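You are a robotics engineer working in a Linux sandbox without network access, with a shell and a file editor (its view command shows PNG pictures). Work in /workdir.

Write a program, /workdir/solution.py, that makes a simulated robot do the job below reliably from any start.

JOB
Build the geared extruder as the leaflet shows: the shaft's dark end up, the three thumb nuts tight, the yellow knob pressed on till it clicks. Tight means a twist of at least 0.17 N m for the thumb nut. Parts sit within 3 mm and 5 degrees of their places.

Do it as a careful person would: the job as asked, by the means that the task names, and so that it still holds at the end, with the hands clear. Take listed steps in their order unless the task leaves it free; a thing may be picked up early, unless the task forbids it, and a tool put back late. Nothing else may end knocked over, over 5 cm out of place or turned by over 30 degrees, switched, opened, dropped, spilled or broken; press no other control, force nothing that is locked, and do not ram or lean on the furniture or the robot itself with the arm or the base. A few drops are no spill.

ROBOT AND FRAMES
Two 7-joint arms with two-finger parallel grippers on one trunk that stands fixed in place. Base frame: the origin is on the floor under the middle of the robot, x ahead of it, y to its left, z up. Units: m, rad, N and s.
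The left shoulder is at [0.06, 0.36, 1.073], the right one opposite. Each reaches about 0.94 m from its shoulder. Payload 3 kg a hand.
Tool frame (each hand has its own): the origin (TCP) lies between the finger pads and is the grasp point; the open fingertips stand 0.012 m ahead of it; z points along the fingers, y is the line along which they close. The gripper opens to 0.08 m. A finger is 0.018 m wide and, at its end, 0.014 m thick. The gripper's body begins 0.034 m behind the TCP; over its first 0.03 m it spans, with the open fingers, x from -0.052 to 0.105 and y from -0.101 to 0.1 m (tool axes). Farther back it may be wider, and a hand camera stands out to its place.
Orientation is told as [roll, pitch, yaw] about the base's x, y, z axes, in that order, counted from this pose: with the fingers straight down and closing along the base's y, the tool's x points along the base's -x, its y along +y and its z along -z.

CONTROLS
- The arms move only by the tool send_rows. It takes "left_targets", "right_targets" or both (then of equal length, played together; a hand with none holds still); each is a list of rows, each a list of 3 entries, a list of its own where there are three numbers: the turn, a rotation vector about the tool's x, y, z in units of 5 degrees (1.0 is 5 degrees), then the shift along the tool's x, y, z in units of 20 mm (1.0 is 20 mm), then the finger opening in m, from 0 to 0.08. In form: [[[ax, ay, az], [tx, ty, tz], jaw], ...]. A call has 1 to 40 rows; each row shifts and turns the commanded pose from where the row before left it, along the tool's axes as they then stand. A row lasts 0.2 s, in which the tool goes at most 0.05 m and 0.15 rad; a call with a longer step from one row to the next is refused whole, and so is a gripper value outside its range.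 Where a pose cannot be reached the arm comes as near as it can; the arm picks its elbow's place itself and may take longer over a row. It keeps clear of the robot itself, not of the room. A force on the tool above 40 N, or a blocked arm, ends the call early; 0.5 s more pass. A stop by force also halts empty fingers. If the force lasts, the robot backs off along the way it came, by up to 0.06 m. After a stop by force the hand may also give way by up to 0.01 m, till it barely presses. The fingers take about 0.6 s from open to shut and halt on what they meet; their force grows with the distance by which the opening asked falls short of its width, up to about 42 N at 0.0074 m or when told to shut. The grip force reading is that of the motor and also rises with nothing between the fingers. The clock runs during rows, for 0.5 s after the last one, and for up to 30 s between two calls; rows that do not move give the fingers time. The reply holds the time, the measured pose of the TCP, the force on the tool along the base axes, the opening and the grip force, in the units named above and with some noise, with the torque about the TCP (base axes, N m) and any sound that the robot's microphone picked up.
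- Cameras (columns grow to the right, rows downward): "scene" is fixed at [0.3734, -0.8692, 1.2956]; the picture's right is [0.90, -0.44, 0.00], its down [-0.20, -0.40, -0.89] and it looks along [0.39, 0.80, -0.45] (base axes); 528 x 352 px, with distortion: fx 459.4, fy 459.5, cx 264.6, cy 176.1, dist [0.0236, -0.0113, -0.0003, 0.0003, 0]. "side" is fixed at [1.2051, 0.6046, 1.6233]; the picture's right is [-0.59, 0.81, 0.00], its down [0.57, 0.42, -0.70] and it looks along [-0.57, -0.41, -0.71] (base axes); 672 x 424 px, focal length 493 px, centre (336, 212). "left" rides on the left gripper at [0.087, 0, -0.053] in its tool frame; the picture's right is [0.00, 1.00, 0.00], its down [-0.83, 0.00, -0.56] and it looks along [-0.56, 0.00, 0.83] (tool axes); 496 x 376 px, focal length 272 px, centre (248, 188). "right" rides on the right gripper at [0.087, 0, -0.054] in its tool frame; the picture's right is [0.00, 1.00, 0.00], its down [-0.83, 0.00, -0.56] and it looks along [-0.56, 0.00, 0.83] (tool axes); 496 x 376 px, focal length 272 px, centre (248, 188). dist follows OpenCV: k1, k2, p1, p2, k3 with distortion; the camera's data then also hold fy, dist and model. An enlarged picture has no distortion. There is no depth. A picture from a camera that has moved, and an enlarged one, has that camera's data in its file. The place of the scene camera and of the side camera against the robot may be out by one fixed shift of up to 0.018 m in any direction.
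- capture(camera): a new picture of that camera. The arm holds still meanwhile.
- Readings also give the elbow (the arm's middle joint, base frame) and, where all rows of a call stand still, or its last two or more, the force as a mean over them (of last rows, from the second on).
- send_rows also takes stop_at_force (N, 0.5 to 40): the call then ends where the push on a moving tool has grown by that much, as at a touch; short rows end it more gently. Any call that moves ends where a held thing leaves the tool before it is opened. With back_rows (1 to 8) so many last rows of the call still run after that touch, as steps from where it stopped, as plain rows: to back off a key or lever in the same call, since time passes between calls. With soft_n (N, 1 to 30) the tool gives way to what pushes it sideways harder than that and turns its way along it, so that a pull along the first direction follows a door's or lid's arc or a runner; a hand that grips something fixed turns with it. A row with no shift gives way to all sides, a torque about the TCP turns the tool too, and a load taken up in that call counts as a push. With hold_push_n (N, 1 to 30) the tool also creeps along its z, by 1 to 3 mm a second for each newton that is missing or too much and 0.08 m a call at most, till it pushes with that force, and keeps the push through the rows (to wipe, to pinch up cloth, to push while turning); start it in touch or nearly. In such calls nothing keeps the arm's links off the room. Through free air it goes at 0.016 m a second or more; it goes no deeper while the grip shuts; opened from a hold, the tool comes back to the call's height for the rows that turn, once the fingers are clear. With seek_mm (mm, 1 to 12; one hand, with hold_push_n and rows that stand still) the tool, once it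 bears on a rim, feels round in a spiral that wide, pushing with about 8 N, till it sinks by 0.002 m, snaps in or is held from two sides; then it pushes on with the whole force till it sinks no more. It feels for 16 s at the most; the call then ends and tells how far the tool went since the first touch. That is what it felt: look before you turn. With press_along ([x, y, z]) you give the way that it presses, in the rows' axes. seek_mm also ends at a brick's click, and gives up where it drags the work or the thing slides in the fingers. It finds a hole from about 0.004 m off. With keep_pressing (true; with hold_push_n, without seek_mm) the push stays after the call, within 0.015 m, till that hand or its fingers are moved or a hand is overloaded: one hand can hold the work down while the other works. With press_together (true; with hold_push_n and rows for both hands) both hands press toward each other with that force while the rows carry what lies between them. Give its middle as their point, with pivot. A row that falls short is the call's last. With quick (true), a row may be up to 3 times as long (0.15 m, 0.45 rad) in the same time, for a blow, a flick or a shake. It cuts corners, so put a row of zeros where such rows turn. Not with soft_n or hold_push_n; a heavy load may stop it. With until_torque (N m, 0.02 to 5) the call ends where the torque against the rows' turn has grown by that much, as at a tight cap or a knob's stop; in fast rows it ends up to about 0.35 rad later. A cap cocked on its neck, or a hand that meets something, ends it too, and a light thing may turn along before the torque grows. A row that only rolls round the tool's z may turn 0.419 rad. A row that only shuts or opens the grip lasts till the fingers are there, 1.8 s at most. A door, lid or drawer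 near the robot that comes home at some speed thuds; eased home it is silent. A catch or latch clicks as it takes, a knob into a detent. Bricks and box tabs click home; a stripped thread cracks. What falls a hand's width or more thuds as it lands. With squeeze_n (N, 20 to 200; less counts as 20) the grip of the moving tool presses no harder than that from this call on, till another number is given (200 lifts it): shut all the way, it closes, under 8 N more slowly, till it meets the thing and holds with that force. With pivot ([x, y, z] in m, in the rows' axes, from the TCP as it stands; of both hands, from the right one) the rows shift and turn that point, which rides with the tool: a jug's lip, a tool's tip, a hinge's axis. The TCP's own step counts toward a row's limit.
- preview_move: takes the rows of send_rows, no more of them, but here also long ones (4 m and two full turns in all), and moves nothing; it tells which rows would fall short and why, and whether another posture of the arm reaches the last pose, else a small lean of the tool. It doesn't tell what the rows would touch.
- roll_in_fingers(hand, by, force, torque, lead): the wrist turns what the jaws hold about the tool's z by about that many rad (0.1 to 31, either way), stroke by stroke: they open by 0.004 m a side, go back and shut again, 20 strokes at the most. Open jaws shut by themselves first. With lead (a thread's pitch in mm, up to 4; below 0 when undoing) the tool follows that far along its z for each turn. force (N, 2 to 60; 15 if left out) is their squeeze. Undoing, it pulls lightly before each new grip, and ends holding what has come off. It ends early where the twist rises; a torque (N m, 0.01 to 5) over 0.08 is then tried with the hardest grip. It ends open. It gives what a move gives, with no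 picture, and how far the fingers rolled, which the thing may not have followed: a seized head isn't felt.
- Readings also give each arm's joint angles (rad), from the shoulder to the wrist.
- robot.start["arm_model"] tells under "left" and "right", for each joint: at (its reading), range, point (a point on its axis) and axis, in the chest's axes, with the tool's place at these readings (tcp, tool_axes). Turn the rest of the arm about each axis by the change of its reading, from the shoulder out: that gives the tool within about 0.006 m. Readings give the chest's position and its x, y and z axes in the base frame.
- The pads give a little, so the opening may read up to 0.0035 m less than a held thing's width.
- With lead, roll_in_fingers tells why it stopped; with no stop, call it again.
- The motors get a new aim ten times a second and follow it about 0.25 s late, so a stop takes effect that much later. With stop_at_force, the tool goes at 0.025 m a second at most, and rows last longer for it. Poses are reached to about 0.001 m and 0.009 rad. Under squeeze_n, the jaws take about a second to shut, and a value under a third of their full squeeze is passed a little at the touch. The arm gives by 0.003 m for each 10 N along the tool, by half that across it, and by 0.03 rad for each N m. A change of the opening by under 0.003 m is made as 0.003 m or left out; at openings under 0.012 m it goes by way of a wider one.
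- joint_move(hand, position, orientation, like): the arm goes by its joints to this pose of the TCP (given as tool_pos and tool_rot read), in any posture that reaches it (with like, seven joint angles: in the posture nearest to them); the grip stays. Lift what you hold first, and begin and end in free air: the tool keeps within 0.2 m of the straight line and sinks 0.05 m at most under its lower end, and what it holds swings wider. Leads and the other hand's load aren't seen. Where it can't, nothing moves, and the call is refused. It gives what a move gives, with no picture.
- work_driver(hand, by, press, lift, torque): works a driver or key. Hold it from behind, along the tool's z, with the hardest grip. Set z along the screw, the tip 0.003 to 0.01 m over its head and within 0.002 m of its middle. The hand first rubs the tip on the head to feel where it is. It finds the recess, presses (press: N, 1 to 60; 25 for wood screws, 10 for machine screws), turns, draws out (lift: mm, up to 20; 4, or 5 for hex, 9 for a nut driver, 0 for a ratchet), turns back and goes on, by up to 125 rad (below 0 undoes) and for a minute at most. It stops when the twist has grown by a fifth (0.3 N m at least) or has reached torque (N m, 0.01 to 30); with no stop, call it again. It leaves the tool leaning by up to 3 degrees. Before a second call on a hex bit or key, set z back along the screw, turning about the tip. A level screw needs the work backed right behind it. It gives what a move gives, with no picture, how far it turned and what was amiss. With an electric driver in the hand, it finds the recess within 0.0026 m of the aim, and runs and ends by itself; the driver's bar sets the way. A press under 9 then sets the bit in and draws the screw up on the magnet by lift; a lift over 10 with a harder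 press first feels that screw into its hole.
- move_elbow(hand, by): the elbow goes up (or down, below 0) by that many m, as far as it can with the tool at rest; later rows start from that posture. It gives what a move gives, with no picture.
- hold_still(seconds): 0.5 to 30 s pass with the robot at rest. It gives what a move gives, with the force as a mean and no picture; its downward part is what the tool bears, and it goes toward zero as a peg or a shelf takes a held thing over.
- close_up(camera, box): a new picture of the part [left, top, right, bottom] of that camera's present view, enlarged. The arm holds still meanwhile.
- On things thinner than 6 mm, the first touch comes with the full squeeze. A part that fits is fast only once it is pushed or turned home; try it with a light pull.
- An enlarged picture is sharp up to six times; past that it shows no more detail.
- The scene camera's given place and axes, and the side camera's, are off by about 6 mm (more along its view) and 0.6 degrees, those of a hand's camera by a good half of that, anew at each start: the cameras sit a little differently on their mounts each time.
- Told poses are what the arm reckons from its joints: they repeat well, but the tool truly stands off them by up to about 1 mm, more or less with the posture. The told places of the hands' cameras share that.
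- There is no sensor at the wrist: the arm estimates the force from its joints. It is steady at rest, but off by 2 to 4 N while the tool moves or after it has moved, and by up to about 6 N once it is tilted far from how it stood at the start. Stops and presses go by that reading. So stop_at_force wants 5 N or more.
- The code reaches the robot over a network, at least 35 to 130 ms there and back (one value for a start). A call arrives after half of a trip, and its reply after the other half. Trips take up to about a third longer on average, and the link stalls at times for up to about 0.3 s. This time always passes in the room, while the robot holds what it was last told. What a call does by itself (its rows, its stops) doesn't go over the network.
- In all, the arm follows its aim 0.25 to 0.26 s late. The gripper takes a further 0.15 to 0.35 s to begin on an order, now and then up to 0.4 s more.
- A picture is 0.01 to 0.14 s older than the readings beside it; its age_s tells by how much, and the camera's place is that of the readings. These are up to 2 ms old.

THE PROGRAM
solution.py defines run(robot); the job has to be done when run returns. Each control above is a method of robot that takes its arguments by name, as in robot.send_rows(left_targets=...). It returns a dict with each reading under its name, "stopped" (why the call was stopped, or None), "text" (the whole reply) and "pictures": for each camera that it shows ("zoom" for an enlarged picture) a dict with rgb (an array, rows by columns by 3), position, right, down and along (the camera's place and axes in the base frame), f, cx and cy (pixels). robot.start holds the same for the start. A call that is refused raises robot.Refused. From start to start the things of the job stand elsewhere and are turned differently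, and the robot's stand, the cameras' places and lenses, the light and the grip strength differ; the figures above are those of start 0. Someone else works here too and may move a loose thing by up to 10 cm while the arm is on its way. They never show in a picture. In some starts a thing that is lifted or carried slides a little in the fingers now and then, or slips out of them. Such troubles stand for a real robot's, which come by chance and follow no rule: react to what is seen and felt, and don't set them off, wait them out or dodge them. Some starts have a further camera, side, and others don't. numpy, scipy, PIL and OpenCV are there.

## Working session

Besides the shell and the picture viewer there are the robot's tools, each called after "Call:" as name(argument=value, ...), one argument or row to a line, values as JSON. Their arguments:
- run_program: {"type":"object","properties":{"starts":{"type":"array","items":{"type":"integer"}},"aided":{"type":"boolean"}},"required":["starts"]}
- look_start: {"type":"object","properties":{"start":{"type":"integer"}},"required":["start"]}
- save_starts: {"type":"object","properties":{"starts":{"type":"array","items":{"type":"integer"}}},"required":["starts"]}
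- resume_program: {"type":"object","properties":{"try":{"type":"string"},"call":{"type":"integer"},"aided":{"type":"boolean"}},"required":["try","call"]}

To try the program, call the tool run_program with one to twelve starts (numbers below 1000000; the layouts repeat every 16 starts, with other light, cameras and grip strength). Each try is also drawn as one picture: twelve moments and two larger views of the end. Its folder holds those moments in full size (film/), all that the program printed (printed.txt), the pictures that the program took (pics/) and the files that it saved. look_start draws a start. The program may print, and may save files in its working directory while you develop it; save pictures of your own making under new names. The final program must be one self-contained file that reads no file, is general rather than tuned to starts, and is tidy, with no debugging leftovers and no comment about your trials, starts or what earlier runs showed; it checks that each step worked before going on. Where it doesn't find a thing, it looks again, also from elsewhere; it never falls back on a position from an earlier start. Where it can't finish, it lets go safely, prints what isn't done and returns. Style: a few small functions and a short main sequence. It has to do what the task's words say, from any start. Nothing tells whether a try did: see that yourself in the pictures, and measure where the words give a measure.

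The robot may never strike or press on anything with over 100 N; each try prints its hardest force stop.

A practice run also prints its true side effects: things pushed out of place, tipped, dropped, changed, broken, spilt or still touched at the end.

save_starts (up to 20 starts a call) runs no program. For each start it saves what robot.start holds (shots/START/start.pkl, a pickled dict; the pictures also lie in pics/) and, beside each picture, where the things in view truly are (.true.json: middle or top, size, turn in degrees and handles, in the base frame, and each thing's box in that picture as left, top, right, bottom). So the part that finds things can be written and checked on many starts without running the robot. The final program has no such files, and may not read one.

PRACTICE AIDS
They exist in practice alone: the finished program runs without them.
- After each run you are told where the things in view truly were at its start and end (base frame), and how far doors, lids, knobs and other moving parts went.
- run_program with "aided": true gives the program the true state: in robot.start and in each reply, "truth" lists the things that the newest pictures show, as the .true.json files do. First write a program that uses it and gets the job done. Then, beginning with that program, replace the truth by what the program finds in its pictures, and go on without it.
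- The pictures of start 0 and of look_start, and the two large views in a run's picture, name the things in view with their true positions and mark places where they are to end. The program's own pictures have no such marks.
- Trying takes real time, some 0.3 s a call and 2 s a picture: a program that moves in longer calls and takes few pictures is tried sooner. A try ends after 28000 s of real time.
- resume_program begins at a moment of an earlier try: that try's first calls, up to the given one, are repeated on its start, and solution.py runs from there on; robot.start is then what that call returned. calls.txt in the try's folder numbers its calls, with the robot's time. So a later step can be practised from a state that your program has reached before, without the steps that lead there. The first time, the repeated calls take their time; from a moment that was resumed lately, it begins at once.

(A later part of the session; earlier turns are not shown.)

```bash
cd /workdir/dev; cat kit.py
```

```text
from geo import *

POSTS = [(24, 28), (24, -28), (-62, 0)]
POST_TOP, SHAFT_TOP, BOARD_TOP, TABLE_TOP = 52.7, 56, -49, -58
Grip = namedtuple("Grip", "x y bottom top width heading")


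def rotations(count):
    return np.array([pose(turn=2 * np.pi * k / count * Z) for k in range(count)])


class Kind:
    def __init__(self, name, tint, *pieces, grips=(), count=1, spins=48, reversible=False):
        self.name, self.tint, self.count = name, np.array(tint), count
        self.shape, self.grips = shape_of(*pieces), [Grip(*grip) for grip in grips]
        self.spins, self.reversible = rotations(spins), reversible
        self.phases = rotations(4 * spins)[:4 if 1 < spins < 48 else 1]
        self.height = self.shape.points[:, 2].max()
        self.cloud = cloud_of(pieces)
        if len(self.phases) > 1:
            rim = pieces[0][0][:, :3] / MM
            pieces = tube(norm(rim[:, :2], axis=1).mean(), rim[:, 2].min(), rim[:, 2].max()), *pieces[1:]
        self.rough = shape_of(*pieces, spacing=2)
        leans = np.radians(range(0, 91 if reversible else 181 if spins > 1 else 360, 15))
        self.attitudes = np.vstack([rotations(max(1, round(24 * np.sin(a))) if spins > 1 else 24) @ self.resting(pose(turn=a * Y)) for a in leans])
        foot = norm(self.shape.points[self.shape.points[:, 2] < .3 * MM, :2], axis=1).max() if spins > 1 else 0
        self.tipping = np.arctan(foot / (.6 * self.height))

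    def resting(self, T):
        return pose(-np.r_[apply(T, self.shape.middle)[:2], apply(T, self.shape.points)[:, 2].min()]) @ T

    def likeness(self, colours):
        tint = colours @ np.array([[1, 0, 0], [-1, 1, 1], [0, -1, 0]], np.float32)
        return np.exp(-.5 * np.sum(((tint - self.tint) / (.13, .13 + .15 * self.tint[1], .4)) ** 2, -1))


def lobed(n, r, depth):
    return ring(n, r - depth * np.sin(np.pi * np.arange(0, 48, n) / 48) ** 2)


def toothed(n, tip, root):
    return ring(n, (root, tip, tip, root), (-.32, -.1, .1, .32))


def stud(r, z0, z1, edge, at):
    return lathe([(0, z0), (r, z0), (r, z1 - edge), (r - edge, z1), (0, z1)], ring(16), at=(*at, 0))


def cover_arm(x, y):
    return slab(hull((3, 0, 9), (np.hypot(x, y), 0, 9)), 0, 9, turn=np.arctan2(y, x) * Z), mark(3.3, 9, at=(x, y, 0))


def idler_end(side):
    outlet = dict(at=(-16, 0, 22.6), turn=-side * np.pi / 2 * X)
    return (tube(6.95, 0, 36.6, 3.3, lead=.8, at=(0, 28 * side, 0)), box(-20.9, -3, 28 * side - 4.9, 28 * side + 4.9, 17, 27.6),
            slab(ring(6, phases=[.5]) * 4.2, 32.9, 37.1, **outlet), tube(2.75, 37.1, 39.9, **outlet))


BASE = Kind("base", (-.62, 0, 4.9), slab(hull(*[(x, y, 10) for x, y in POSTS], (-57, 22, 0), (-57, -22, 0)), -9, 0), mark(11.2, 0),
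            *[stud(2.8, 0, POST_TOP, 1, at) for at in POSTS], tube(5.1, 0, 1, at=(-35, 0, 0)), stud(2.5, 1, 21, .8, (-35, 0)), spins=1)
BEARING = Kind("bearing", (.35, .11, 4.5), tube(11, 0, 7, 4.1, lead=.6), mark(6, 7), mark(9.3, 7), mark(6, 0, -1), mark(9.3, 0, -1),
               grips=[(0, 0, 0, 7, 22, 0)], count=3, reversible=True)
SHAFT = Kind("shaft", (.1, .16, 4.3), tube(3.9, 0, 62, edge=.9), mark(3.92, 54), grips=[(0, 0, 30, 62, 7.8, 0)])
GEAR = Kind("large gear", (.58, .56, 4.6), slab(toothed(35, 27.4, 24.5), 0, 8.2), tube(9.8, 8.2, 16, 4.1, lead=.8),
            grips=[(0, 0, 8.2, 16, 19.6, 0), (0, 0, 0, 8.2, 54.6, 0)], spins=35)
PINION = Kind("pinion", (.19, .88, 4.6), slab(toothed(11, 9.7, 6.9), 0, 8.2), tube(7, 8.2, 18, 2.7, lead=.7), grips=[(0, 0, 8.2, 18, 14, a) for a in (0, 11, 22)], spins=11)
ROLLER = Kind("brass roller", (.24, .7, 4.4), tube(7, 0, 11, 4.15, lead=.9), grips=[(0, 0, 0, 11, 14, 0)], reversible=True)
SLEEVE = Kind("nylon sleeve", (.08, .12, 4.8), tube(7, 0, 8, 4.1, lead=.9), grips=[(0, 0, 0, 8, 14, 0)], reversible=True)
SPACER = Kind("long spacer", (.09, .17, 4.6), tube(7, 0, 36.6, 3.3, lead=.8), grips=[(0, 0, 0, 36.6, 14, 0)], reversible=True)
IDLER = Kind("idler bridge", (.55, .5, 4.55), box(-6.9, 6, -23, 23, 12, 16.6), tube(6, 16.6, 18.4, at=(-4.3, 0, 0)), stud(3.9, 18.4, 27.9, 1, (-4.3, 0)),
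             *idler_end(1), *idler_end(-1), spins=1,
             grips=[(0, 0, 0, 36.6, 69.9, a) for a in (0, 180)] + [(0, y, 0, 36.6, 13.9, a) for y in (28, -28) for a in range(0, 360, 30)])
COVER = Kind("cover", (-.62, 0, 4.95), tube(17, 0, 9), mark(11.2, 9), *[piece for at in POSTS for piece in cover_arm(*at)], spins=1,
             grips=[(*unit(np.array(at)) * 31, 0, 9, 18, np.degrees(np.arctan2(at[1], at[0])) + a) for at in POSTS for a in (0, 180)])
NUT = Kind("thumb nut", (.05, .08, 3.95), slab(lobed(12, 12, 1), 4.9, 13.9), tube(6.9, 0, 4.9), mark(4.6, 13.9), grips=[(0, 0, 4.9, 13.9, 23.4, 15)], count=3, spins=12)
KNOB = Kind("knob", (.18, .92, 4.95), slab(lobed(8, 13.55, 1.95), 8, 17), tube(8, 0, 8), grips=[(0, 0, 8, 17, 25.2, 22.5)], spins=8)
KINDS = [COVER, GEAR, IDLER, KNOB, BEARING, NUT, PINION, ROLLER, SLEEVE, SHAFT, SPACER]

HOLDERS = [(-140, -50, 7, 6), (-200, -50, 7, 6), (-260, -50, 7, 6), (-320, -50, 10, 16), (-310, 60, 6, 6), (-310, 5, 6, 6), (-225, 25, 12, 6),
           (-145, 15, 6, 6), (110, 18, 3, 8), (110, -38, 3, 8), (175, -50, 3, 8)]
BOARD = box(-362, 338, -106, 124, TABLE_TOP, BOARD_TOP)
JIG = [BOARD, box(-57, -13, -22, 22, BOARD_TOP, -9), box(171, 180, 26, 54, BOARD_TOP, BOARD_TOP + 10), box(243, 253, 5, 75, BOARD_TOP, BOARD_TOP + 10),
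       *[tube(r, BOARD_TOP, BOARD_TOP + h, at=(x, y, 0)) for x, y, r, h in HOLDERS],
       *[tube(3, BOARD_TOP, BOARD_TOP + 12, at=(x, y, 0)) for x, y, _, _ in HOLDERS], *[tube(6, BOARD_TOP, -9, at=(*at, 0)) for at in POSTS[:2]]]
JIG_CLOUD, FIXTURES = cloud_of(JIG), [shape_of(piece, spacing=50) for piece in JIG[1:]]
```

```bash
cd /workdir/dev; cat plan.py bench.py sight.py
```

```text
from arm import *
from kit import *

GAP = 1.8 * MM
PITCHES = np.radians([0, 180] + [sign * a for a in (4, 8, 12, 16, 22, 29, 36, 44, 52, *range(62, 175, 11)) for sign in (1, -1)])
DEPTHS = (1.5, 2.7, 3.4, 4.2, 5.3, 7, 8.3, 9.5, 11, 13, 15, 18, 25)
FLIP = pose(turn=np.pi * X)
Grasp = namedtuple("Grasp", "cost tool width")
Plan = namedtuple("Plan", "cost arm grasp start goal")


def raised(T, height):
    return pose(height * Z) @ T


def turned(T, angle, about):
    return pose(about, angle * Z) @ pose(-about) @ T


def tilt_of(T):
    return np.arccos(np.clip(T[..., 2, 2], -1, 1))


def crowding(gap):
    return np.where(gap > .7 * MM, (2 * MM / np.maximum(gap, .1 * MM)) ** 2, np.inf)


def grip_top(grip):
    return pose(np.array([grip.x, grip.y, grip.top]) * MM, np.radians(grip.heading) * Z)


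@cache
def grasps_of(kind, grip, pitch):
    top, lean = grip_top(grip), pose(turn=pitch * Y) @ FINGERS_DOWN @ pose(-FINGERTIP * Z)
    shifts = product(np.arange(-7.5, 8, 2.5), [0], 9 * abs(np.sin(pitch)) - np.array(DEPTHS))
    tools = top @ np.array([pose(np.array(shift) * MM) for shift in shifts]) @ lean
    line = apply(top, -np.arange(.125, grip.top - grip.bottom, .25)[:, None] * Z * MM)
    found = []
    for tool, gap in zip(tools, hand_clearance(tools, grip.width * MM + 2 * GAP, kind.cloud)):
        across, _, along = apply(inv(tool), line).T / MM
        held = (abs(across) < 8.5) & (along > -5) & (along < 12.4)
        if held.sum() >= 11 and along[held].min() < 10:
            cover = (18 / held.sum()) ** 2 + (2 / (12.4 - along[held].min())) ** 2 + (across[held].mean() / 7) ** 2
            lever = norm(apply(inv(tool), kind.shape.middle)[:2]) / .02
            found.append(Grasp(float(cover + crowding(gap) / 2 + lever), tool, grip.width * MM))
    return sorted(found, key=lambda grasp: grasp.cost)


def alike(kind, T):
    poses = T @ kind.spins
    return np.vstack([poses, poses @ pose(kind.height * Z) @ FLIP]) if kind.reversible else poses


class Room:
    def __init__(self, board, things, near):
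        points = np.vstack([apply(board, JIG_CLOUD), *[apply(t.T, t.kind.cloud) for t in things]])
        distance = norm(points[:, :2] - near[:2], axis=1)
        self.board, self.points = board, points[(distance < .06) | (distance < .2) & (np.arange(len(points)) % 3 == 0)]

    def clearance(self, tools, jaw, enough=.008):
        local = inv(self.board) @ tools
        x, y, z = (local[:, :3, :3] @ hand_corners(jaw).T + local[:, :3, 3:]).transpose(1, 0, 2)
        height = z - TABLE_TOP * MM
        leaflet = np.where(height < .32, .16 + .4 * height - y, 1)
        return np.minimum(hand_clearance(tools, jaw, self.points, enough), np.min([height, leaflet, .65 - abs(x)], (0, 2)))

    def cheapest(self, tools, jaw, costs, limit):
        order = np.argsort(costs)
        best, choice = limit, None
        for k in np.array_split(order, len(order) // 12 + 1):
            k = k[costs[k] < best]
            total = costs[k] + crowding(self.clearance(tools[k], jaw)) if len(k) else []
            for j in np.argsort(total):
                way_out = np.array([raised(tools[k[j]], h) for h in (.005, .012, .025, .04, .06)])
                if total[j] < best and self.clearance(way_out, jaw).min() > .7 * MM:
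                    best, choice = total[j], k[j]
        return best, choice


def effort(arm, tools, lean=.6, twist=0):
    costs = ((np.pi - tilt_of(tools)) / lean) ** 2 + (tools[:, 2, 1] / .15) ** 2
    fair = (tools[:, 2, 2] < -.45) & (abs(tools[:, 2, 1]) < .45)
    if fair.any():
        twisted = tools[fair]
        twisted[:, :3, :3] = pose(turn=twist * Z)[:3, :3] @ twisted[:, :3, :3]
        costs[fair] += arm.strain(np.array([tools[fair], raised(tools[fair], .06), twisted])).max(0)
    return np.where(fair, costs, np.inf)


def best_plan(arms, kind, starts, here, goals, goal_costs, there, twist=0, limit=40):
    def efforts(arm, tool):
        return effort(arm, starts @ tool, .75), goal_costs + effort(arm, goals @ tool, .55, twist)

    ways = []
    for grip, pitch, arm in product(kind.grips, PITCHES, arms):
        picks, places = efforts(arm, grip_top(grip) @ pose(turn=pitch * Y) @ FINGERS_DOWN @ pose(-.01 * Z))
        ways.append((picks.min() + places.min(), arm, grip, pitch))
    best = Plan(limit, None, None, None, None)
    for least, arm, grip, pitch in sorted(ways, key=lambda way: way[0]):
        for grasp in grasps_of(kind, grip, pitch) if least < best.cost else ():
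            jaw, spare = grasp.width + 2 * GAP, best.cost - grasp.cost
            if least >= spare:
                break
            picks, places = efforts(arm, grasp.tool)
            pick_cost, start = here.cheapest(starts @ grasp.tool, jaw, picks, spare - places.min())
            if start is not None:
                place_cost, goal = there.cheapest(goals @ grasp.tool, jaw, places, spare - pick_cost)
                if goal is not None:
                    best = Plan(grasp.cost + pick_cost + place_cost, arm, grasp, starts[start], goals[goal])
    return best if best.arm else None
from plan import *
from scipy.optimize import least_squares
from dbg import trace  #D

CUBE = np.array(list(product((-1, 1), repeat=3)))
COARSE = (4, 4, 3, 3, 2, 2, 1, 1, 1, .5, .5, .5, .25, .25, .25, .12, .12)
FINE = COARSE[5:]
LEANS = np.array([pose(turn=a * Z) @ pose(turn=p * Y) @ FINGERS_DOWN for a, p in product(np.radians(range(0, 360, 15)), np.radians(range(-20, 56, 5)))])
Hold = namedtuple("Hold", "arm thing offset width")


class Trouble(Exception):
    pass


class Thing:
    def __init__(self, kind, T):
        self.kind, self.T, self.seated = kind, T, False

    @property
    def middle(self):
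        return apply(self.T, self.kind.shape.middle)

    def extent(self, margin):
        return (apply(self.T, self.kind.cloud[::7])[:, None] + margin * CUBE).reshape(-1, 3)


@cache
def fingers(jaw):
    return shape_of(*[box(*(spans * [[1], [side], [1]] / MM).ravel()) for spans in hand_boxes(jaw)[:len(FINGER) + 1] for side in (1, -1)], spacing=50)


def lookouts(arm, target, distance):
    tools = LEANS.copy()
    cameras = tools @ arm.mount
    tools[:, :3, 3] = target - distance * cameras[:, :3, 2] - cameras[:, :3, 3]
    return tools[arm.strain(tools) < np.inf]


class Bench:
    def __init__(self, robot):
        self.arms = [Arm(robot, "left"), Arm(robot, "right")]
        self.base, self.heading, self.hold, self.things, self.decoys = None, None, None, [], []

    @property
    def board(self):
        return self.base.T if self.heading is None else pose(self.base.T[:3, 3], self.heading)

    def missing(self, kind):
        return kind.count - sum(t.kind is kind for t in self.things)

    def room(self, near, without=None):
        return Room(self.board, [t for t in [self.base, *self.things] if t is not without], near)

    def neighbours(self, thing):
        shapes = [(t.kind.shape, t.T) for t in [self.base, *self.things] if t is not thing] + [(shape, self.board) for shape in FIXTURES]
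        return [(shape, T) for shape, T in shapes if norm(apply(T, shape.middle) - thing.middle) < 1.5 * shape.radius + thing.kind.shape.radius]

    def move_base(self, T):
        for thing in self.things:
            if thing.seated:
                thing.T = T @ inv(self.base.T) @ thing.T
        self.base.T = T

    def travel(self, arm, goal):
        for other in self.arms:
            if other is not arm:
                self.park(other)
        self.travel_alone(arm, goal)

    def park(self, arm):
        if abs(arm.tool[1, 3]) < .4 or arm.tool[0, 3] > .6:
            self.travel_alone(arm, arm.posed([.5, .45 * arm.side, 1.02], -Z, arm.posture(arm.tool)[2]))

    def travel_alone(self, arm, goal):
        points = hand_corners(arm.jaw)
        if self.hold and self.hold.arm is arm:
            points = np.vstack([points, apply(self.hold.offset, self.hold.thing.kind.cloud)])
        floor = self.base.T[2, 3] + .09 if self.base else .9
        way = [raised(T, max(0, floor - apply(T, points)[:, 2].min())) for T in [arm.aim, *arm.path(arm.aim, goal, .06)]]
        rise, drop = (arm.path(A, B, .04) if norm(A - B) > .005 else [] for A, B in ((arm.aim, way[0]), (way[-1], goal)))
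        stopped = arm.send(arm.rows(rise + way + way[-1:] * bool(drop) + drop + [goal] * 3, 3), quick=True)
        if stopped:
            raise Trouble(stopped)

    def view(self, arm, points):
        picture = arm.picture(points)
        view = View(picture, camera_pose(picture) @ arm.trim)
        view.tool = camera_pose(picture) @ inv(arm.mount)
        view.blockers = [(fingers(arm.width), view.tool)]
        return view

    def measure(self, thing, views, spread, blurs=FINE, reach=(0, 0, 0), guesses=None):
        others = self.neighbours(thing) if thing is not self.base else ()
        guesses = [T @ phase for T in guesses or [thing.T] for phase in thing.kind.phases]
        starts = ranked(views, thing.kind.shape, guesses, reach, .6 * MM, others)[:3]
        T, score = max((fit(views, thing.kind.shape, T, spread, blurs, others) for _, T in starts), key=lambda found: found[1])
        trace(thing, views, T, score, others)  #D
        return T, score

    def calibrate(self, arm):
        tools = lookouts(arm, self.base.middle, .2)
        tools = tools[(self.room(self.base.middle).clearance(tools, .08, .03) > .025) & ((tools @ arm.mount)[:, 2, 2] < -.7)]
        chosen = [tools[np.argmin(arm.posture(tools)[2])]]
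        while len(chosen) < 5:
            apart = np.min([norm((tools - T)[:, :3, 0], axis=1) + 2 * norm((tools - T)[:, :3, 2], axis=1) for T in chosen], 0)
            chosen.append(tools[np.argmax(apart - .2 * arm.strain(tools))])
        chosen.sort(key=lambda T: arm.posture(T)[2], reverse=bool(arm.posture(arm.tool)[2] > -.8))
        sights = []
        for tool in chosen:
            self.travel(arm, tool)
            view = self.view(arm, self.base.extent(.006))
            T, score = self.measure(self.base, [view], (.006, .03), COARSE)
            if score > .5:
                sights.append((view.T, inv(view.T) @ T))

        def misses(x):
            seen = [camera @ pose(x[:3], x[3:6]) @ base for camera, base in sights]
            mean = nudged(self.base.T, x[6:])
            return np.concatenate([np.r_[(T - mean)[:3, 3] / .0005, turn_of(T @ inv(mean)) / .002] for T in seen] + [x[:3] / .003, x[3:6] / .006])

        x = least_squares(misses, np.zeros(12), x_scale=MM, loss="soft_l1").x
        print('  calibration', arm.name, x[:3] / MM, np.degrees(x[3:6]), 'base', x[6:9] / MM, np.degrees(x[9:]), 'rms', misses(x)[:-6].reshape(-1, 6).std(0) * np.repeat([.5, .115], 3))  #D
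        arm.trim = arm.trim @ pose(x[:3], x[3:6])
        self.move_base(nudged(self.base.T, x[6:]))
from bench import *
from scipy.ndimage import gaussian_filter, maximum_filter
from dbg import keep_views  #D

STATIONS = np.arange(-.455, .46, .13)
CELL, CHANCE, SURE = 1.5 * MM, .35, .74
FLOOR = np.stack(np.broadcast_arrays(*np.meshgrid(np.arange(-.52, .52, CELL), np.arange(-.2, .152, CELL)), BOARD_TOP * MM), -1)
Sighting = namedtuple("Sighting", "weight score T")


def overhead(bench, x, y, z, arm=None):
    arm = arm or bench.arms[int(y <= 0)]
    arm.jaw = .08
    bench.travel(arm, pose((x, y, z), .14 * Y) @ FINGERS_DOWN)
    return arm


def patch(x0, x1, y, width):
    return np.array(list(product((x0, x1), (y - width / 2, y + width / 2), (.75,))))


def find_base(bench):
    for y in (-.05, .05, -.2, .2):
        view = bench.view(overhead(bench, .71, y, 1.04), patch(.68, .92, y, .46))
        guesses = [pose((.8, y, .8), a * Z) for a in np.radians(range(-120, -59, 6))]
        starts = ranked([view], BASE.shape, guesses, (.1, .2, 0), 3 * MM)[:3]
        T, score = max((fit([view], BASE.shape, T, (.006, .006, .01, .01, .01, .1), COARSE) for _, T in starts), key=lambda found: found[1])
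        trace(Thing(BASE, T), [view], T, score)  #D
        if score > .5:
            return Thing(BASE, T)
    raise Trouble("the extruder base is not in sight")


def scan(bench):
    views = []
    for y in sorted(STATIONS + bench.base.T[1, 3], key=lambda y: (y < 0, -abs(y))):
        arm = overhead(bench, .71, y, 1.04)
        views += [bench.view(arm, patch(x0, x1, y, .3)) for x0, x1 in ((.6, .8), (.76, .97))]
    return views


def spots_of(kind, views, floor):
    clue = seen = 0
    for view in views:
        uv = view.project(floor + 4 * MM * Z).astype(np.float32)
        flat = cv2.remap(view.log, uv, None, cv2.INTER_LINEAR, borderMode=cv2.BORDER_REPLICATE)
        slope = (cv2.Sobel(flat, -1, 1, 0) + 1j * cv2.Sobel(flat, -1, 0, 1)) / 8
        energy = (abs(slope) ** 2).sum(2)
        soft = energy + .06 ** 2
        corner = gaussian_filter(energy / soft, 3) - abs(gaussian_filter((slope ** 2).sum(2) / soft, 3))
        clue, seen = clue + corner * view.holds(uv, 8) * np.sqrt(kind.likeness(flat)), seen + view.holds(uv, 8)
    clue = gaussian_filter(clue * (seen > 1) / np.maximum(seen, 1), kind.shape.radius / 3 / CELL)
    peaks = (clue == maximum_filter(clue, 11)) & (clue > 0)
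    return floor[peaks][np.argsort(-clue[peaks])]


def best_fit(bench, views, kind, guesses, reach):
    others = bench.neighbours(Thing(kind, guesses[0]))
    blurs = [blur for blur in COARSE if .5 <= blur <= max(1, kind.shape.radius / .011)]

    def sighting(T, lean, bonus=1):
        T, score = fit(views, kind.shape, T, (.003, .003, .003, lean, lean, .1), blurs, others)
        cloud = apply(inv(bench.board) @ T, kind.cloud)
        sunk = max(depth_in(BOARD[1][None], cloud).max(), TABLE_TOP * MM - cloud[:, 2].min())
        colours = np.vstack([v.colours(kind.shape, T) for v in views])
        likeness = kind.likeness(colours.mean(0)) if len(colours) else 0
        score *= np.clip(2.5 - sunk / .0025, 0, 1) * min(1, likeness / .2)
        length = np.mean([v.outline(kind.shape, T, others)[3].sum() for v in views])
        return Sighting(bonus * (score - CHANCE) * length * likeness ** .5, score, T)

    rough = ranked(views[:3], kind.rough, guesses, (reach, reach, .0105), max(reach / 12, kind.shape.radius / 25))
    rough = [T for _, T in rough[:10]] + [T for _, T in rough[10:] if tilt_of(T) < .1][:1]
    phased = [ranked(views[:3], kind.shape, T @ kind.phases, (.002, .002, .002), .6 * MM)[0] for T in rough]
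    guesses = [T for _, T in sorted(phased, key=lambda found: -found[0])]
    found = [sighting(T, .15) for T in guesses[:4]] + [sighting(T, .001, 1.15) for T in guesses if tilt_of(T) < .1][:1]
    return max(found, key=lambda s: (s.score > CHANCE, s.weight))


def locate(bench, views, kind, spot, reach):
    guesses = pose(spot) @ kind.attitudes
    level = best_fit(bench, views, kind, guesses[abs(guesses[:, 2, 2]) > .99], reach)
    return level if level.score > SURE else best_fit(bench, views, kind, guesses, reach)


def examine(bench, thing, views):
    spot = np.r_[thing.middle[:2], max(apply(thing.T, thing.kind.cloud)[:, 2].min(), bench.base.T[2, 3] + BOARD_TOP * MM)]
    return locate(bench, views, thing.kind, spot, .009)


def inspect(bench, thing):
    x, y, _ = thing.middle
    arm, x = bench.arms[int(y <= 0)], min(x, .8)
    stands = [(x - .1, y - .07), (x, y), (x - .1, y + .07)]
    views = [bench.view(overhead(bench, *stand, bench.base.T[2, 3] + .12, arm), thing.extent(.016))
             for stand in stands[::1 if arm.tool[1, 3] < y else -1]]
    found = examine(bench, thing, views)
    keep_views(thing, views, found, 0, bench.neighbours(thing))  #D
    thing.T = found.T
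    return found.score > .55 and found.weight > 16


def is_taken(bench, point):
    return any(norm((apply(t.T, t.kind.cloud) - point)[:, :2], axis=1).min() < .006 for t in [bench.base, *bench.things])


def sightings(bench, kind, views):
    spots = spots_of(kind, views, apply(bench.board, FLOOR))
    for _ in range(4):
        spots, found = [spot for spot in spots if not is_taken(bench, spot)], []
        while spots and len(found) < kind.count + 5 and sum(s.score > SURE - .04 and tilt_of(s.T) < .2 for s in found) < bench.missing(kind):
            spot = spots.pop(0)
            near = sorted((v for v in views if v.holds(v.project(spot), 10)), key=lambda v: norm(v.project(spot) - v.centre))[:4]
            if near:
                found.append(locate(bench, near, kind, spot, kind.shape.radius))
        yield from (Thing(kind, s.T) for s in sorted(found, key=lambda s: -s.weight) if s.score > .42)


def survey(bench):
    views = scan(bench)
    keep_views(bench.base, views)  #D
    for kind in KINDS:
        for thing in sightings(bench, kind, views) if bench.missing(kind) else ():
            if not is_taken(bench, thing.middle) and inspect(bench, thing) and all(norm(thing.middle - p) > .01 for p in bench.decoys):
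                bench.things.append(thing)
                if not bench.missing(kind):
                    break
```

```bash
cd /workdir/dev; cat work.py
```

```text
from sight import *
from dbg import note, tell  #D

Seat = namedtuple("Seat", "kind at entry drops tight presses", defaults=(None, ()))
STEPS = [Seat(BEARING, (0, 0, -6), 0, (4,), None, (-2,)),
         Seat(SHAFT, (0, 0, -6), 1, (0,)),
         Seat(GEAR, (0, 0, 1), SHAFT_TOP, (0, 3, 6)),
         Seat(PINION, (-35, 0, 1), 21, (0, 2, 4)),
         Seat(ROLLER, (0, 0, 17), SHAFT_TOP, (0, 3, 6, 10)),
         Seat(SLEEVE, (0, 0, 28), SHAFT_TOP, (0, 3, 6)),
         Seat(SPACER, (-62, 0, 0), POST_TOP, (0, 3, 6)),
         Seat(IDLER, (24, 0, 0), POST_TOP, (0, 3, 6)),
         Seat(BEARING, (19.7, 0, 18.4), 27.9, (7.5,), None, (-2, 5)),
         Seat(COVER, (0, 0, 36.6), POST_TOP, (0, 2, 4)),
         Seat(BEARING, (0, 0, 39.6), SHAFT_TOP, (4,), 54.2, (5,)),
         *[Seat(NUT, (*at, 45.6), POST_TOP, (5,)) for at in POSTS],
         Seat(KNOB, (0, 0, 48.5), SHAFT_TOP, (0,), 51.5, (-2,))]
HOVER, THREAD_PITCH, FIRST_TURN, LOBE = 75 * MM, MM, np.radians(-55), np.radians(30)


def nearest(poses, T):
    return poses[np.argmin(norm((poses - T)[:, :3, :3], axis=(1, 2)))]


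def heading_of(T):
    return np.arctan2(T[1, 0], T[0, 0])


def seat_pose(bench, seat):
    spin = 0
    if seat.kind is PINION:
        gear = heading_of(inv(bench.base.T) @ next(t.T for t in bench.things if t.kind is GEAR))
        spin = ((np.pi - gear) * len(GEAR.spins) - np.pi) / len(PINION.spins)
    return bench.base.T @ pose(np.array(seat.at) * MM, spin * Z)


def plan_move(bench, thing, T, goals, costs, twist=0):
    here, there = (bench.room(apply(P, thing.kind.shape.middle), thing) for P in (T, goals[0]))
    return best_plan(bench.arms, thing.kind, alike(thing.kind, T), here, goals, costs, there, twist)


def plan_to_seat(bench, thing, T, seat):
    goals = np.vstack([raised(seat_pose(bench, seat) @ thing.kind.spins, h * MM) for h in seat.drops])
    costs = np.repeat(np.linspace(0, 1.4, len(seat.drops)) ** 2, len(thing.kind.spins))
    return plan_move(bench, thing, T, goals, costs, FIRST_TURN if seat.kind is NUT else 0)


def free_spot(bench, thing):
    spots = apply(bench.board, np.array([(x, -152, TABLE_TOP) for x in range(-200, 201, 10)]) * MM)
    taken = np.vstack([apply(t.T, t.kind.cloud) for t in [bench.base, *bench.things] if t is not thing])
    space = norm(spots[:, None, :2] - taken[:, :2], axis=2).min(1)
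    return spots[np.argmax(np.minimum(space, .06 + thing.kind.shape.radius) - .05 * abs(spots[:, 1] - thing.middle[1]))]


def plan_to_table(bench, thing, spot):
    kind = thing.kind
    top = thing.T[:3, 2] * (np.sign(thing.T[2, 2]) if kind.reversible else 1)
    tilt, squared = np.arccos(np.clip(top[2], -1, 1)), pose(turn=-np.radians(kind.grips[0].heading) * Z)
    leans = {share * kind.tipping: 9 * share ** 2 for share in (.8, .55, .3, 0) if share == 0 or tilt > .3}
    if tilt > 2.1:
        leans.update({lean: 8 + 3 * lean for lean in (1.35, 1.6, 1.72, 1.84)})
    elif tilt > .5 and unit(top[:2])[0] > -.8:
        leans[tilt] = 10
    goals, costs = [], []
    for (lean, cost), side in product(leans.items(), (1, -1)):
        poses = pose(spot) @ rotations(24) @ kind.resting(pose(turn=side * lean * Y) @ squared)
        if cost > 8:
            cost = cost + 8 * (1 + unit(poses[:, :2, 2])[:, 0])
        elif len(kind.spins) == 1:
            cost = cost + 1 - poses[:, :3, 0] @ bench.base.T[:3, 0]
        goals += list(poses)
        costs += list(cost + np.zeros(24))
    return plan_move(bench, thing, thing.T, np.array(goals), np.array(costs))


def plan_to_fetch(bench, thing, spot):
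    points = apply(thing.T, thing.kind.shape.points)
    foot = pose(np.r_[thing.middle[:2], points[:, 2].min()])
    points = apply(inv(foot), points) / MM
    radius, height = norm(points[:, :2], axis=1).max(), points[:, 2].max()
    lump = Kind("lump", (0, 0, 0), tube(radius, 0, height), grips=[(0, 0, 0, .7 * height, 2 * radius, 0)])
    plan = best_plan(bench.arms, lump, foot @ lump.spins, bench.room(thing.middle, thing), pose(spot) @ lump.spins, 0, bench.room(spot, thing))
    if plan:
        inside = inv(plan.start) @ thing.T
        return plan._replace(grasp=plan.grasp._replace(tool=inv(inside) @ plan.grasp.tool), start=thing.T, goal=plan.goal @ inside)


def choose_plan(bench, thing, seat):
    direct = plan_to_seat(bench, thing, thing.T, seat)
    if direct and direct.cost < 7:
        return direct, True
    spot = free_spot(bench, thing)
    later, first = plan_to_seat(bench, thing, pose(spot, bench.base.T[:3, :3]), seat), plan_to_table(bench, thing, spot)
    print('   costs', [p and round(float(p.cost), 1) for p in (direct, later, first)])  #D
    if direct and not (first and later and later.cost + first.cost / 2 + 2 < direct.cost):
        return direct, True
    first = first or plan_to_fetch(bench, thing, spot)
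    if not first:
        raise Trouble("no way to take it")
    return first, False


def height_over(arm, goal):
    return (arm.tool - goal)[2, 3]


def glide(arm, goal, careful=(0,), lean=np.zeros(3), force=8):
    poses, left = [], max(1e-6, (arm.aim - goal)[2, 3])
    while left > 0:
        left -= MM if any(-3 * MM < left - h < 5 * MM for h in careful) else 4 * MM
        poses.append(pose((Z + lean) * max(left, 0)) @ goal)
    return arm.send(arm.rows(poses), stop_at_force=force)


def rise(arm, height, force=20):
    return arm.move(raised(arm.aim, height), step=.004, stop_at_force=force)


def check_grip(bench):
    if bench.hold.arm.width < bench.hold.width - .0045:
        raise Trouble("it is not in the fingers")


def approach(bench, arm, tool, room):
    heights = np.arange(.04, .13, .015)
    clear = room.clearance(np.array([raised(tool, h) for h in heights]), arm.jaw) > .004
    bench.travel(arm, raised(tool, max(heights[1:][~clear[:-1]], default=heights[0])))


def pick(bench, thing, plan):
    arm, grasp, room = plan.arm, plan.grasp, bench.room(thing.middle, thing)
    arm.jaw = min(.08, grasp.width + .04)
    approach(bench, arm, plan.start @ grasp.tool, room)
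    T, score = bench.measure(thing, [bench.view(arm, thing.extent(.008))], (.002, .002, .0007, .02, .02, .1), reach=(.006, .006, 0))
    if score < .38:
        raise Trouble("it is not where it was")
    thing.T, start = T, nearest(alike(thing.kind, T), plan.start)
    tool = start @ grasp.tool
    jaws = np.minimum(.08, grasp.width + 2 * GAP + np.arange(4) * 2 * MM)
    arm.jaw = float(max(jaws, key=lambda jaw: min(room.clearance(tool[None], jaw)[0], 2 * MM) + jaw / 100))
    arm.move(raised(tool, max(.03, height_over(arm, tool) - .01)))
    glide(arm, tool)
    note(arm, 'at grasp', tool)  #D
    if height_over(arm, tool) > 2.5 * MM:
        raise Trouble("the fingers cannot get round it")
    arm.grip(0, squeeze_n=200)
    bench.hold = Hold(arm, thing, inv(arm.tool) @ start, np.clip(arm.width + .0035, .0075, grasp.width))
    rise(arm, .02, 25)
    note(arm, 'lifted', tool)  #D
    check_grip(bench)


def check_hold(bench):
    arm, thing, offset, _ = bench.hold
    check_grip(bench)
    thing.T = arm.tool @ offset
    view = bench.view(arm, thing.extent(.008))
    thing.T = view.tool @ offset
    heights = [raised(thing.T, h * MM) for h in range(-12, 7, 3)]
    T, score = bench.measure(thing, [view], (.0006, .03), reach=(.0015, .0015, .0015), guesses=heights)
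    print('   in hand', (inv(view.tool) @ T - offset)[:3, 3] / MM, np.degrees(turn_of(inv(view.tool) @ T @ inv(offset))))  #D
    if score < .3:
        raise Trouble("it sits badly in the fingers")
    thing.T, bench.hold = T, bench.hold._replace(offset=inv(view.tool) @ T)


def release(bench, opening=2 * GAP):
    arm, thing, offset, width = bench.hold
    thing.T, bench.hold = arm.tool @ offset, None
    arm.grip(width + opening)
    rise(arm, .03, 15)


def set_down(bench, goal):
    arm, _, offset, _ = bench.hold
    bench.travel(arm, raised(goal, .025) @ inv(offset))
    glide(arm, raised(goal, -.0005) @ inv(offset))
    check_grip(bench)
    release(bench, .012)


def look_at_base(bench, arm):
    view, base = bench.view(arm, bench.base.extent(.004)), bench.base.T
    fixed = [t for t in bench.things if t.seated and t.kind in (IDLER, COVER)]
    whole = joined([(t.kind.shape, inv(base) @ t.T) for t in [bench.base, *fixed]])
    others = [(t.kind.shape, t.T) for t in bench.things if t not in fixed and norm(t.middle - bench.base.middle) < .09]
    start = ranked([view], whole, [base], (.005, .005, 0), .6 * MM, others)[0][1]
    T, score = fit([view], whole, start, (.002, .002, .001, .007, .007, .02), FINE, others)
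    trace(bench.base, [view], T, score, others, whole)  #D
    if score < .4:
        raise Trouble("the base is not where it was")
    bench.move_base(T)
    return view


def feel_round(arm, depth, axis, wobble):
    centre, turns = arm.aim, np.sqrt(np.arange(1, 29) / 3.5)
    spiral = np.c_[.9 * MM * turns * np.cos(2 * np.pi * turns), .9 * MM * turns * np.sin(2 * np.pi * turns), wobble * np.sin(np.arange(28))]
    arm.press(10)
    for stretch in np.split(spiral, 7):
        note(arm, 'feel', centre)  #D
        if arm.tool[2, 3] < depth:
            break
        arm.press(6, [pose((x, y, (arm.aim - centre)[2, 3])) @ turned(centre, angle, axis) for x, y, angle in stretch])
    return arm.tool[2, 3] < depth


def slide_down(bench, goal, entry, lean, slack):
    arm, thing, offset, _ = bench.hold
    tool, wobble = goal @ inv(offset), {PINION: .25, IDLER: .02, COVER: .02}.get(thing.kind, 0)
    for _ in range(4):
        glide(arm, tool, (0, entry), lean)
        note(arm, 'slid', tool)  #D
        check_grip(bench)
        if height_over(arm, tool) > slack and not feel_round(arm, max(arm.tool[2, 3] - 3 * MM, tool[2, 3] + slack), goal[:3, 3], wobble):
            return False
        if height_over(arm, tool) < slack:
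            return True
        tool = pose(-(Z + lean) * height_over(arm, tool)) @ arm.tool
    return False


def shaft_lean(bench, view):
    shaft = next(t for t in bench.things if t.kind is SHAFT)
    shaft.T = bench.measure(shaft, [view], (.0002, .03))[0]
    return (apply(shaft.T, SHAFT.height * Z) - apply(bench.base.T, SHAFT_TOP * MM * Z)) * (1, 1, 0)


def insert(bench, goal, seat):
    arm, local = bench.hold.arm, inv(bench.base.T) @ goal
    local[2, 3] = seat.tight * MM if seat.tight else local[2, 3]
    for _ in range(3):
        bench.travel(arm, raised(bench.base.T @ local, HOVER - local[2, 3]) @ inv(bench.hold.offset))
        check_hold(bench)
        view = look_at_base(bench, arm)
        off_axis = shaft_lean(bench, view) / (SHAFT_TOP * MM) if seat.entry == SHAFT_TOP else np.zeros(3)
        goal, entry = pose(off_axis * local[2, 3]) @ bench.base.T @ local, seat.entry * MM - local[2, 3]
        if slide_down(bench, goal, entry, off_axis, .9 * MM if seat.kind is BEARING else 2 * MM):
            return
        if rise(arm, .02, 15) and arm.width > bench.hold.width - .0045:
            return
    raise Trouble("it does not slide on")


def look_at_seat(bench, arm, thing, seat):
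    arm.move(raised(arm.aim, max(0, bench.base.T[2, 3] + .095 - arm.aim[2, 3])))
    arm.jaw = min(.08, arm.jaw + .03)
    arm.wait(3)
    home = nearest(alike(seat.kind, seat_pose(bench, seat)), thing.T)
    thing.T, thing.seated = pose(home[:3, 3], thing.T[:3, :3]) if not seat.kind.reversible else seat_pose(bench, seat), True
    view = look_at_base(bench, arm)
    heights = np.arange(0, seat.entry - seat.at[2] + 2, 3) * MM
    T, score = bench.measure(thing, [view], (.0005, .0005, .002, .04, .04, .1), reach=(0, 0, .0015), guesses=[raised(thing.T, h) for h in heights])
    print('   seated at', (inv(bench.base.T) @ T)[:3, 3] / MM - seat.at)  #D
    if score < .35:
        raise Trouble("it is not in its place")
    thing.T = T
    return (inv(bench.base.T) @ T)[2, 3] - seat.at[2] * MM


def plan_push(bench, thing, seat, offset):
    top = raised(seat_pose(bench, seat), thing.kind.height + (offset < 0 < seat.presses[-1]) * 2.5 * MM)
    pokes = [pose(turn=pitch * Y) @ FINGERS_DOWN @ pose(np.array([7 * np.sign(pitch), side * (offset - 40), -12.4]) * MM)
             for pitch, side in product(np.radians((0, 5, -5, 10, -10)), (1, -1))]
    tools = (top @ rotations(48)[:, None] @ np.array(pokes)).reshape(-1, 4, 4)
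    room = bench.room(top[:3, 3], thing)
    options = [(*room.cheapest(raised(tools, 3 * MM), .08, effort(arm, tools, .1), 40), arm) for arm in bench.arms]
    cost, k, arm = min(options, key=lambda option: option[0])
    if k is None:
        raise Trouble("no way to press it")
    print('   push', arm.name, 'cost %.1f' % cost, 'pitch %.0f' % np.degrees(np.pi - tilt_of(tools[k])), 'tcp', (inv(bench.base.T) @ tools[k])[:3, 3] / MM)  #D
    return arm, inv(bench.base.T) @ tools[k], room


def push_home(bench, thing, seat, force):
    for offset in seat.presses:
        arm, local, room = plan_push(bench, thing, seat, offset)
        arm.jaw = .08
        approach(bench, arm, bench.base.T @ local, room)
        look_at_base(bench, arm)
        glide(arm, raised(bench.base.T @ local, 4 * MM), (0, (thing.T - seat_pose(bench, seat))[2, 3] - 4 * MM))
        arm.shove(force)
        note(arm, 'pushed', bench.base.T @ local)  #D
        arm.move(raised(arm.aim, .045), step=.008)
    return arm


def widest_stroke(bench, thing, seat):
    home, room, best = seat_pose(bench, seat), bench.room(thing.middle, thing), (-np.inf,)
    for pitch, arm in product(PITCHES[abs(PITCHES) < .55], bench.arms):
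        deep = [g for g in grasps_of(NUT, NUT.grips[0], pitch) if apply(g.tool, FINGERTIP * Z)[2] < 7 * MM]
        for grasp in deep[:6]:
            tools = home @ rotations(36) @ grasp.tool
            free = arm.strain(tools) < .8
            if free.any():
                free[free] = room.clearance(tools[free], grasp.width + 8 * MM) > 1.5 * MM
            for last in range(36):
                steps = min(np.argmin(np.r_[np.roll(free, -last), False]) - 1, 23)
                merit = steps - grasp.cost - (pitch / .25) ** 2
                if merit > best[0]:
                    best = merit, arm, grasp, (last + steps) * LOBE / 3, steps * LOBE / 3
    return best[1:]


def stroke(arm, first, axis, angle, jaw):
    sweep = [turned(first, a, axis) for a in np.linspace(0, -angle, int(angle / .28) + 2)]
    for arm.jaw, poses in ((0., sweep[1:]), (jaw, sweep[-2::-1])):
        stopped = arm.send([STILL + [arm.jaw]] + arm.rows(poses, 3), quick=True, squeeze_n=34, steer=False)
        if not arm.jaw and arm.width < NUT.grips[0].width * MM - .0045:
            raise Trouble("the fingers missed the nut")
        if stopped and arm.jaw:
            arm.move(first)


def screw_down(bench, thing, seat):
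    arm, grasp, start, span = widest_stroke(bench, thing, seat)
    print('   strokes', arm.name, 'span %.0f' % np.degrees(span), 'pitch %.0f' % np.degrees(np.pi - tilt_of(grasp.tool)), grasp.tool[:3, 3] / MM)  #D
    arm.jaw, phase = grasp.width + .008, None
    tool = seat_pose(bench, seat) @ pose(turn=start * Z) @ grasp.tool
    bench.travel(arm, raised(tool, .03))
    for _ in range(60):
        thing.T, score = bench.measure(thing, [bench.view(arm, thing.extent(.008))], (.001, .001, .001, .01, .01, .2), reach=(0, 0, .003))
        home, axis = seat_pose(bench, seat), thing.T[:3, 3]
        left, turn = (axis - home[:3, 3])[2], (start - heading_of(inv(home) @ thing.T)) % LOBE
        tell('nut', left / MM, np.degrees(turn), score, (axis - home[:3, 3])[:2] / MM, arm)  #D
        if score < .3:
            raise Trouble("the nut is not on its post")
        if phase is not None and np.cos((turn - phase) * 2 * np.pi / LOBE) > .5:
            break
        phase, angle = turn, max(LOBE, (span - turn) // LOBE * LOBE)
        first = pose((axis - home[:3, 3]) * (1, 1, 0)) @ home @ pose(turn=(start - turn) * Z) @ grasp.tool
        glide(arm, first)
        arm.aim = first
        for _ in range(int(np.clip(left / THREAD_PITCH * 2 * np.pi / angle, 1, 4)) - 1):
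            stroke(arm, first, axis, angle, grasp.width + .008)
        stroke(arm, first, axis, max(1.5 * LOBE, angle - LOBE / 2), grasp.width + .008)
    rise(arm, .03)
    return left


def fasten(bench, seat):
    arm, thing, offset, _ = bench.hold
    if seat.kind is NUT:
        axis = (arm.tool @ offset)[:3, 3]
        arm.press(4, [turned(arm.tool, a, axis) for a in np.linspace(0, FIRST_TURN, 12)])
        arm.move(raised(arm.aim, .003))
    if seat.tight:
        arm.shove(27 if seat.kind is KNOB else 22)
        note(arm, 'shoved', bench.base.T @ pose(np.array(seat.at) * MM) @ inv(offset))  #D
    release(bench)
    return arm


def finish(bench, arm, thing, seat):
    left = look_at_seat(bench, arm, thing, seat)
    if seat.kind is NUT:
        left = screw_down(bench, thing, seat)
    for force in (28, 34) if seat.presses else ():
        if left > 1.2 * MM:
            left = look_at_seat(bench, push_home(bench, thing, seat, force), thing, seat)
    if left > 2 * MM:
        raise Trouble("it stands %.0f mm proud" % (left / MM))


def bring(bench, thing, seat):
    for _ in range(5):
        plan, direct = choose_plan(bench, thing, seat)
        tell('plan', plan, direct, bench, thing)  #D
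        pick(bench, thing, plan)
        if direct:
            return insert(bench, plan.goal, seat)
        set_down(bench, plan.goal)
        if tilt_of(plan.goal) > .1 and not inspect(bench, thing):
            break
    raise Trouble("it does not come to stand upright")


def let_go(bench):
    if bench.hold:
        arm, thing, offset, width = bench.hold
        if arm.width > width - .0045:
            set_down(bench, pose(free_spot(bench, thing)) @ thing.kind.resting(arm.tool @ offset))
        bench.hold = None
    for arm in bench.arms:
        arm.grip(arm.width + .002)
        bench.park(arm)


def find_again(bench, thing):
    thing.seated = False
    if not inspect(bench, thing):
        bench.things.remove(thing)


def next_part(bench, kind):
    if bench.missing(kind):
        survey(bench)
    loose = [t for t in bench.things if t.kind is kind and not t.seated]
    if not loose:
        raise Trouble("it is not in sight")
    return min(loose, key=lambda t: norm(t.middle - bench.base.middle))


def mount(bench, seat, tries=6):
    thing = None
    for _ in range(tries):
        try:
            if thing in bench.things:
                let_go(bench)
                find_again(bench, thing)
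            thing = next_part(bench, seat.kind)
            bring(bench, thing, seat)
            return finish(bench, fasten(bench, seat), thing, seat)
        except Trouble as trouble:
            print("The %s: %s." % (seat.kind.name, trouble))
    raise Trouble("the %s could not be mounted" % seat.kind.name)


def get_ready(bench):
    bench.base = find_base(bench)
    for arm in bench.arms[::-1]:
        bench.calibrate(arm)
    bench.heading = bench.base.T[:3, :3]
    survey(bench)
```

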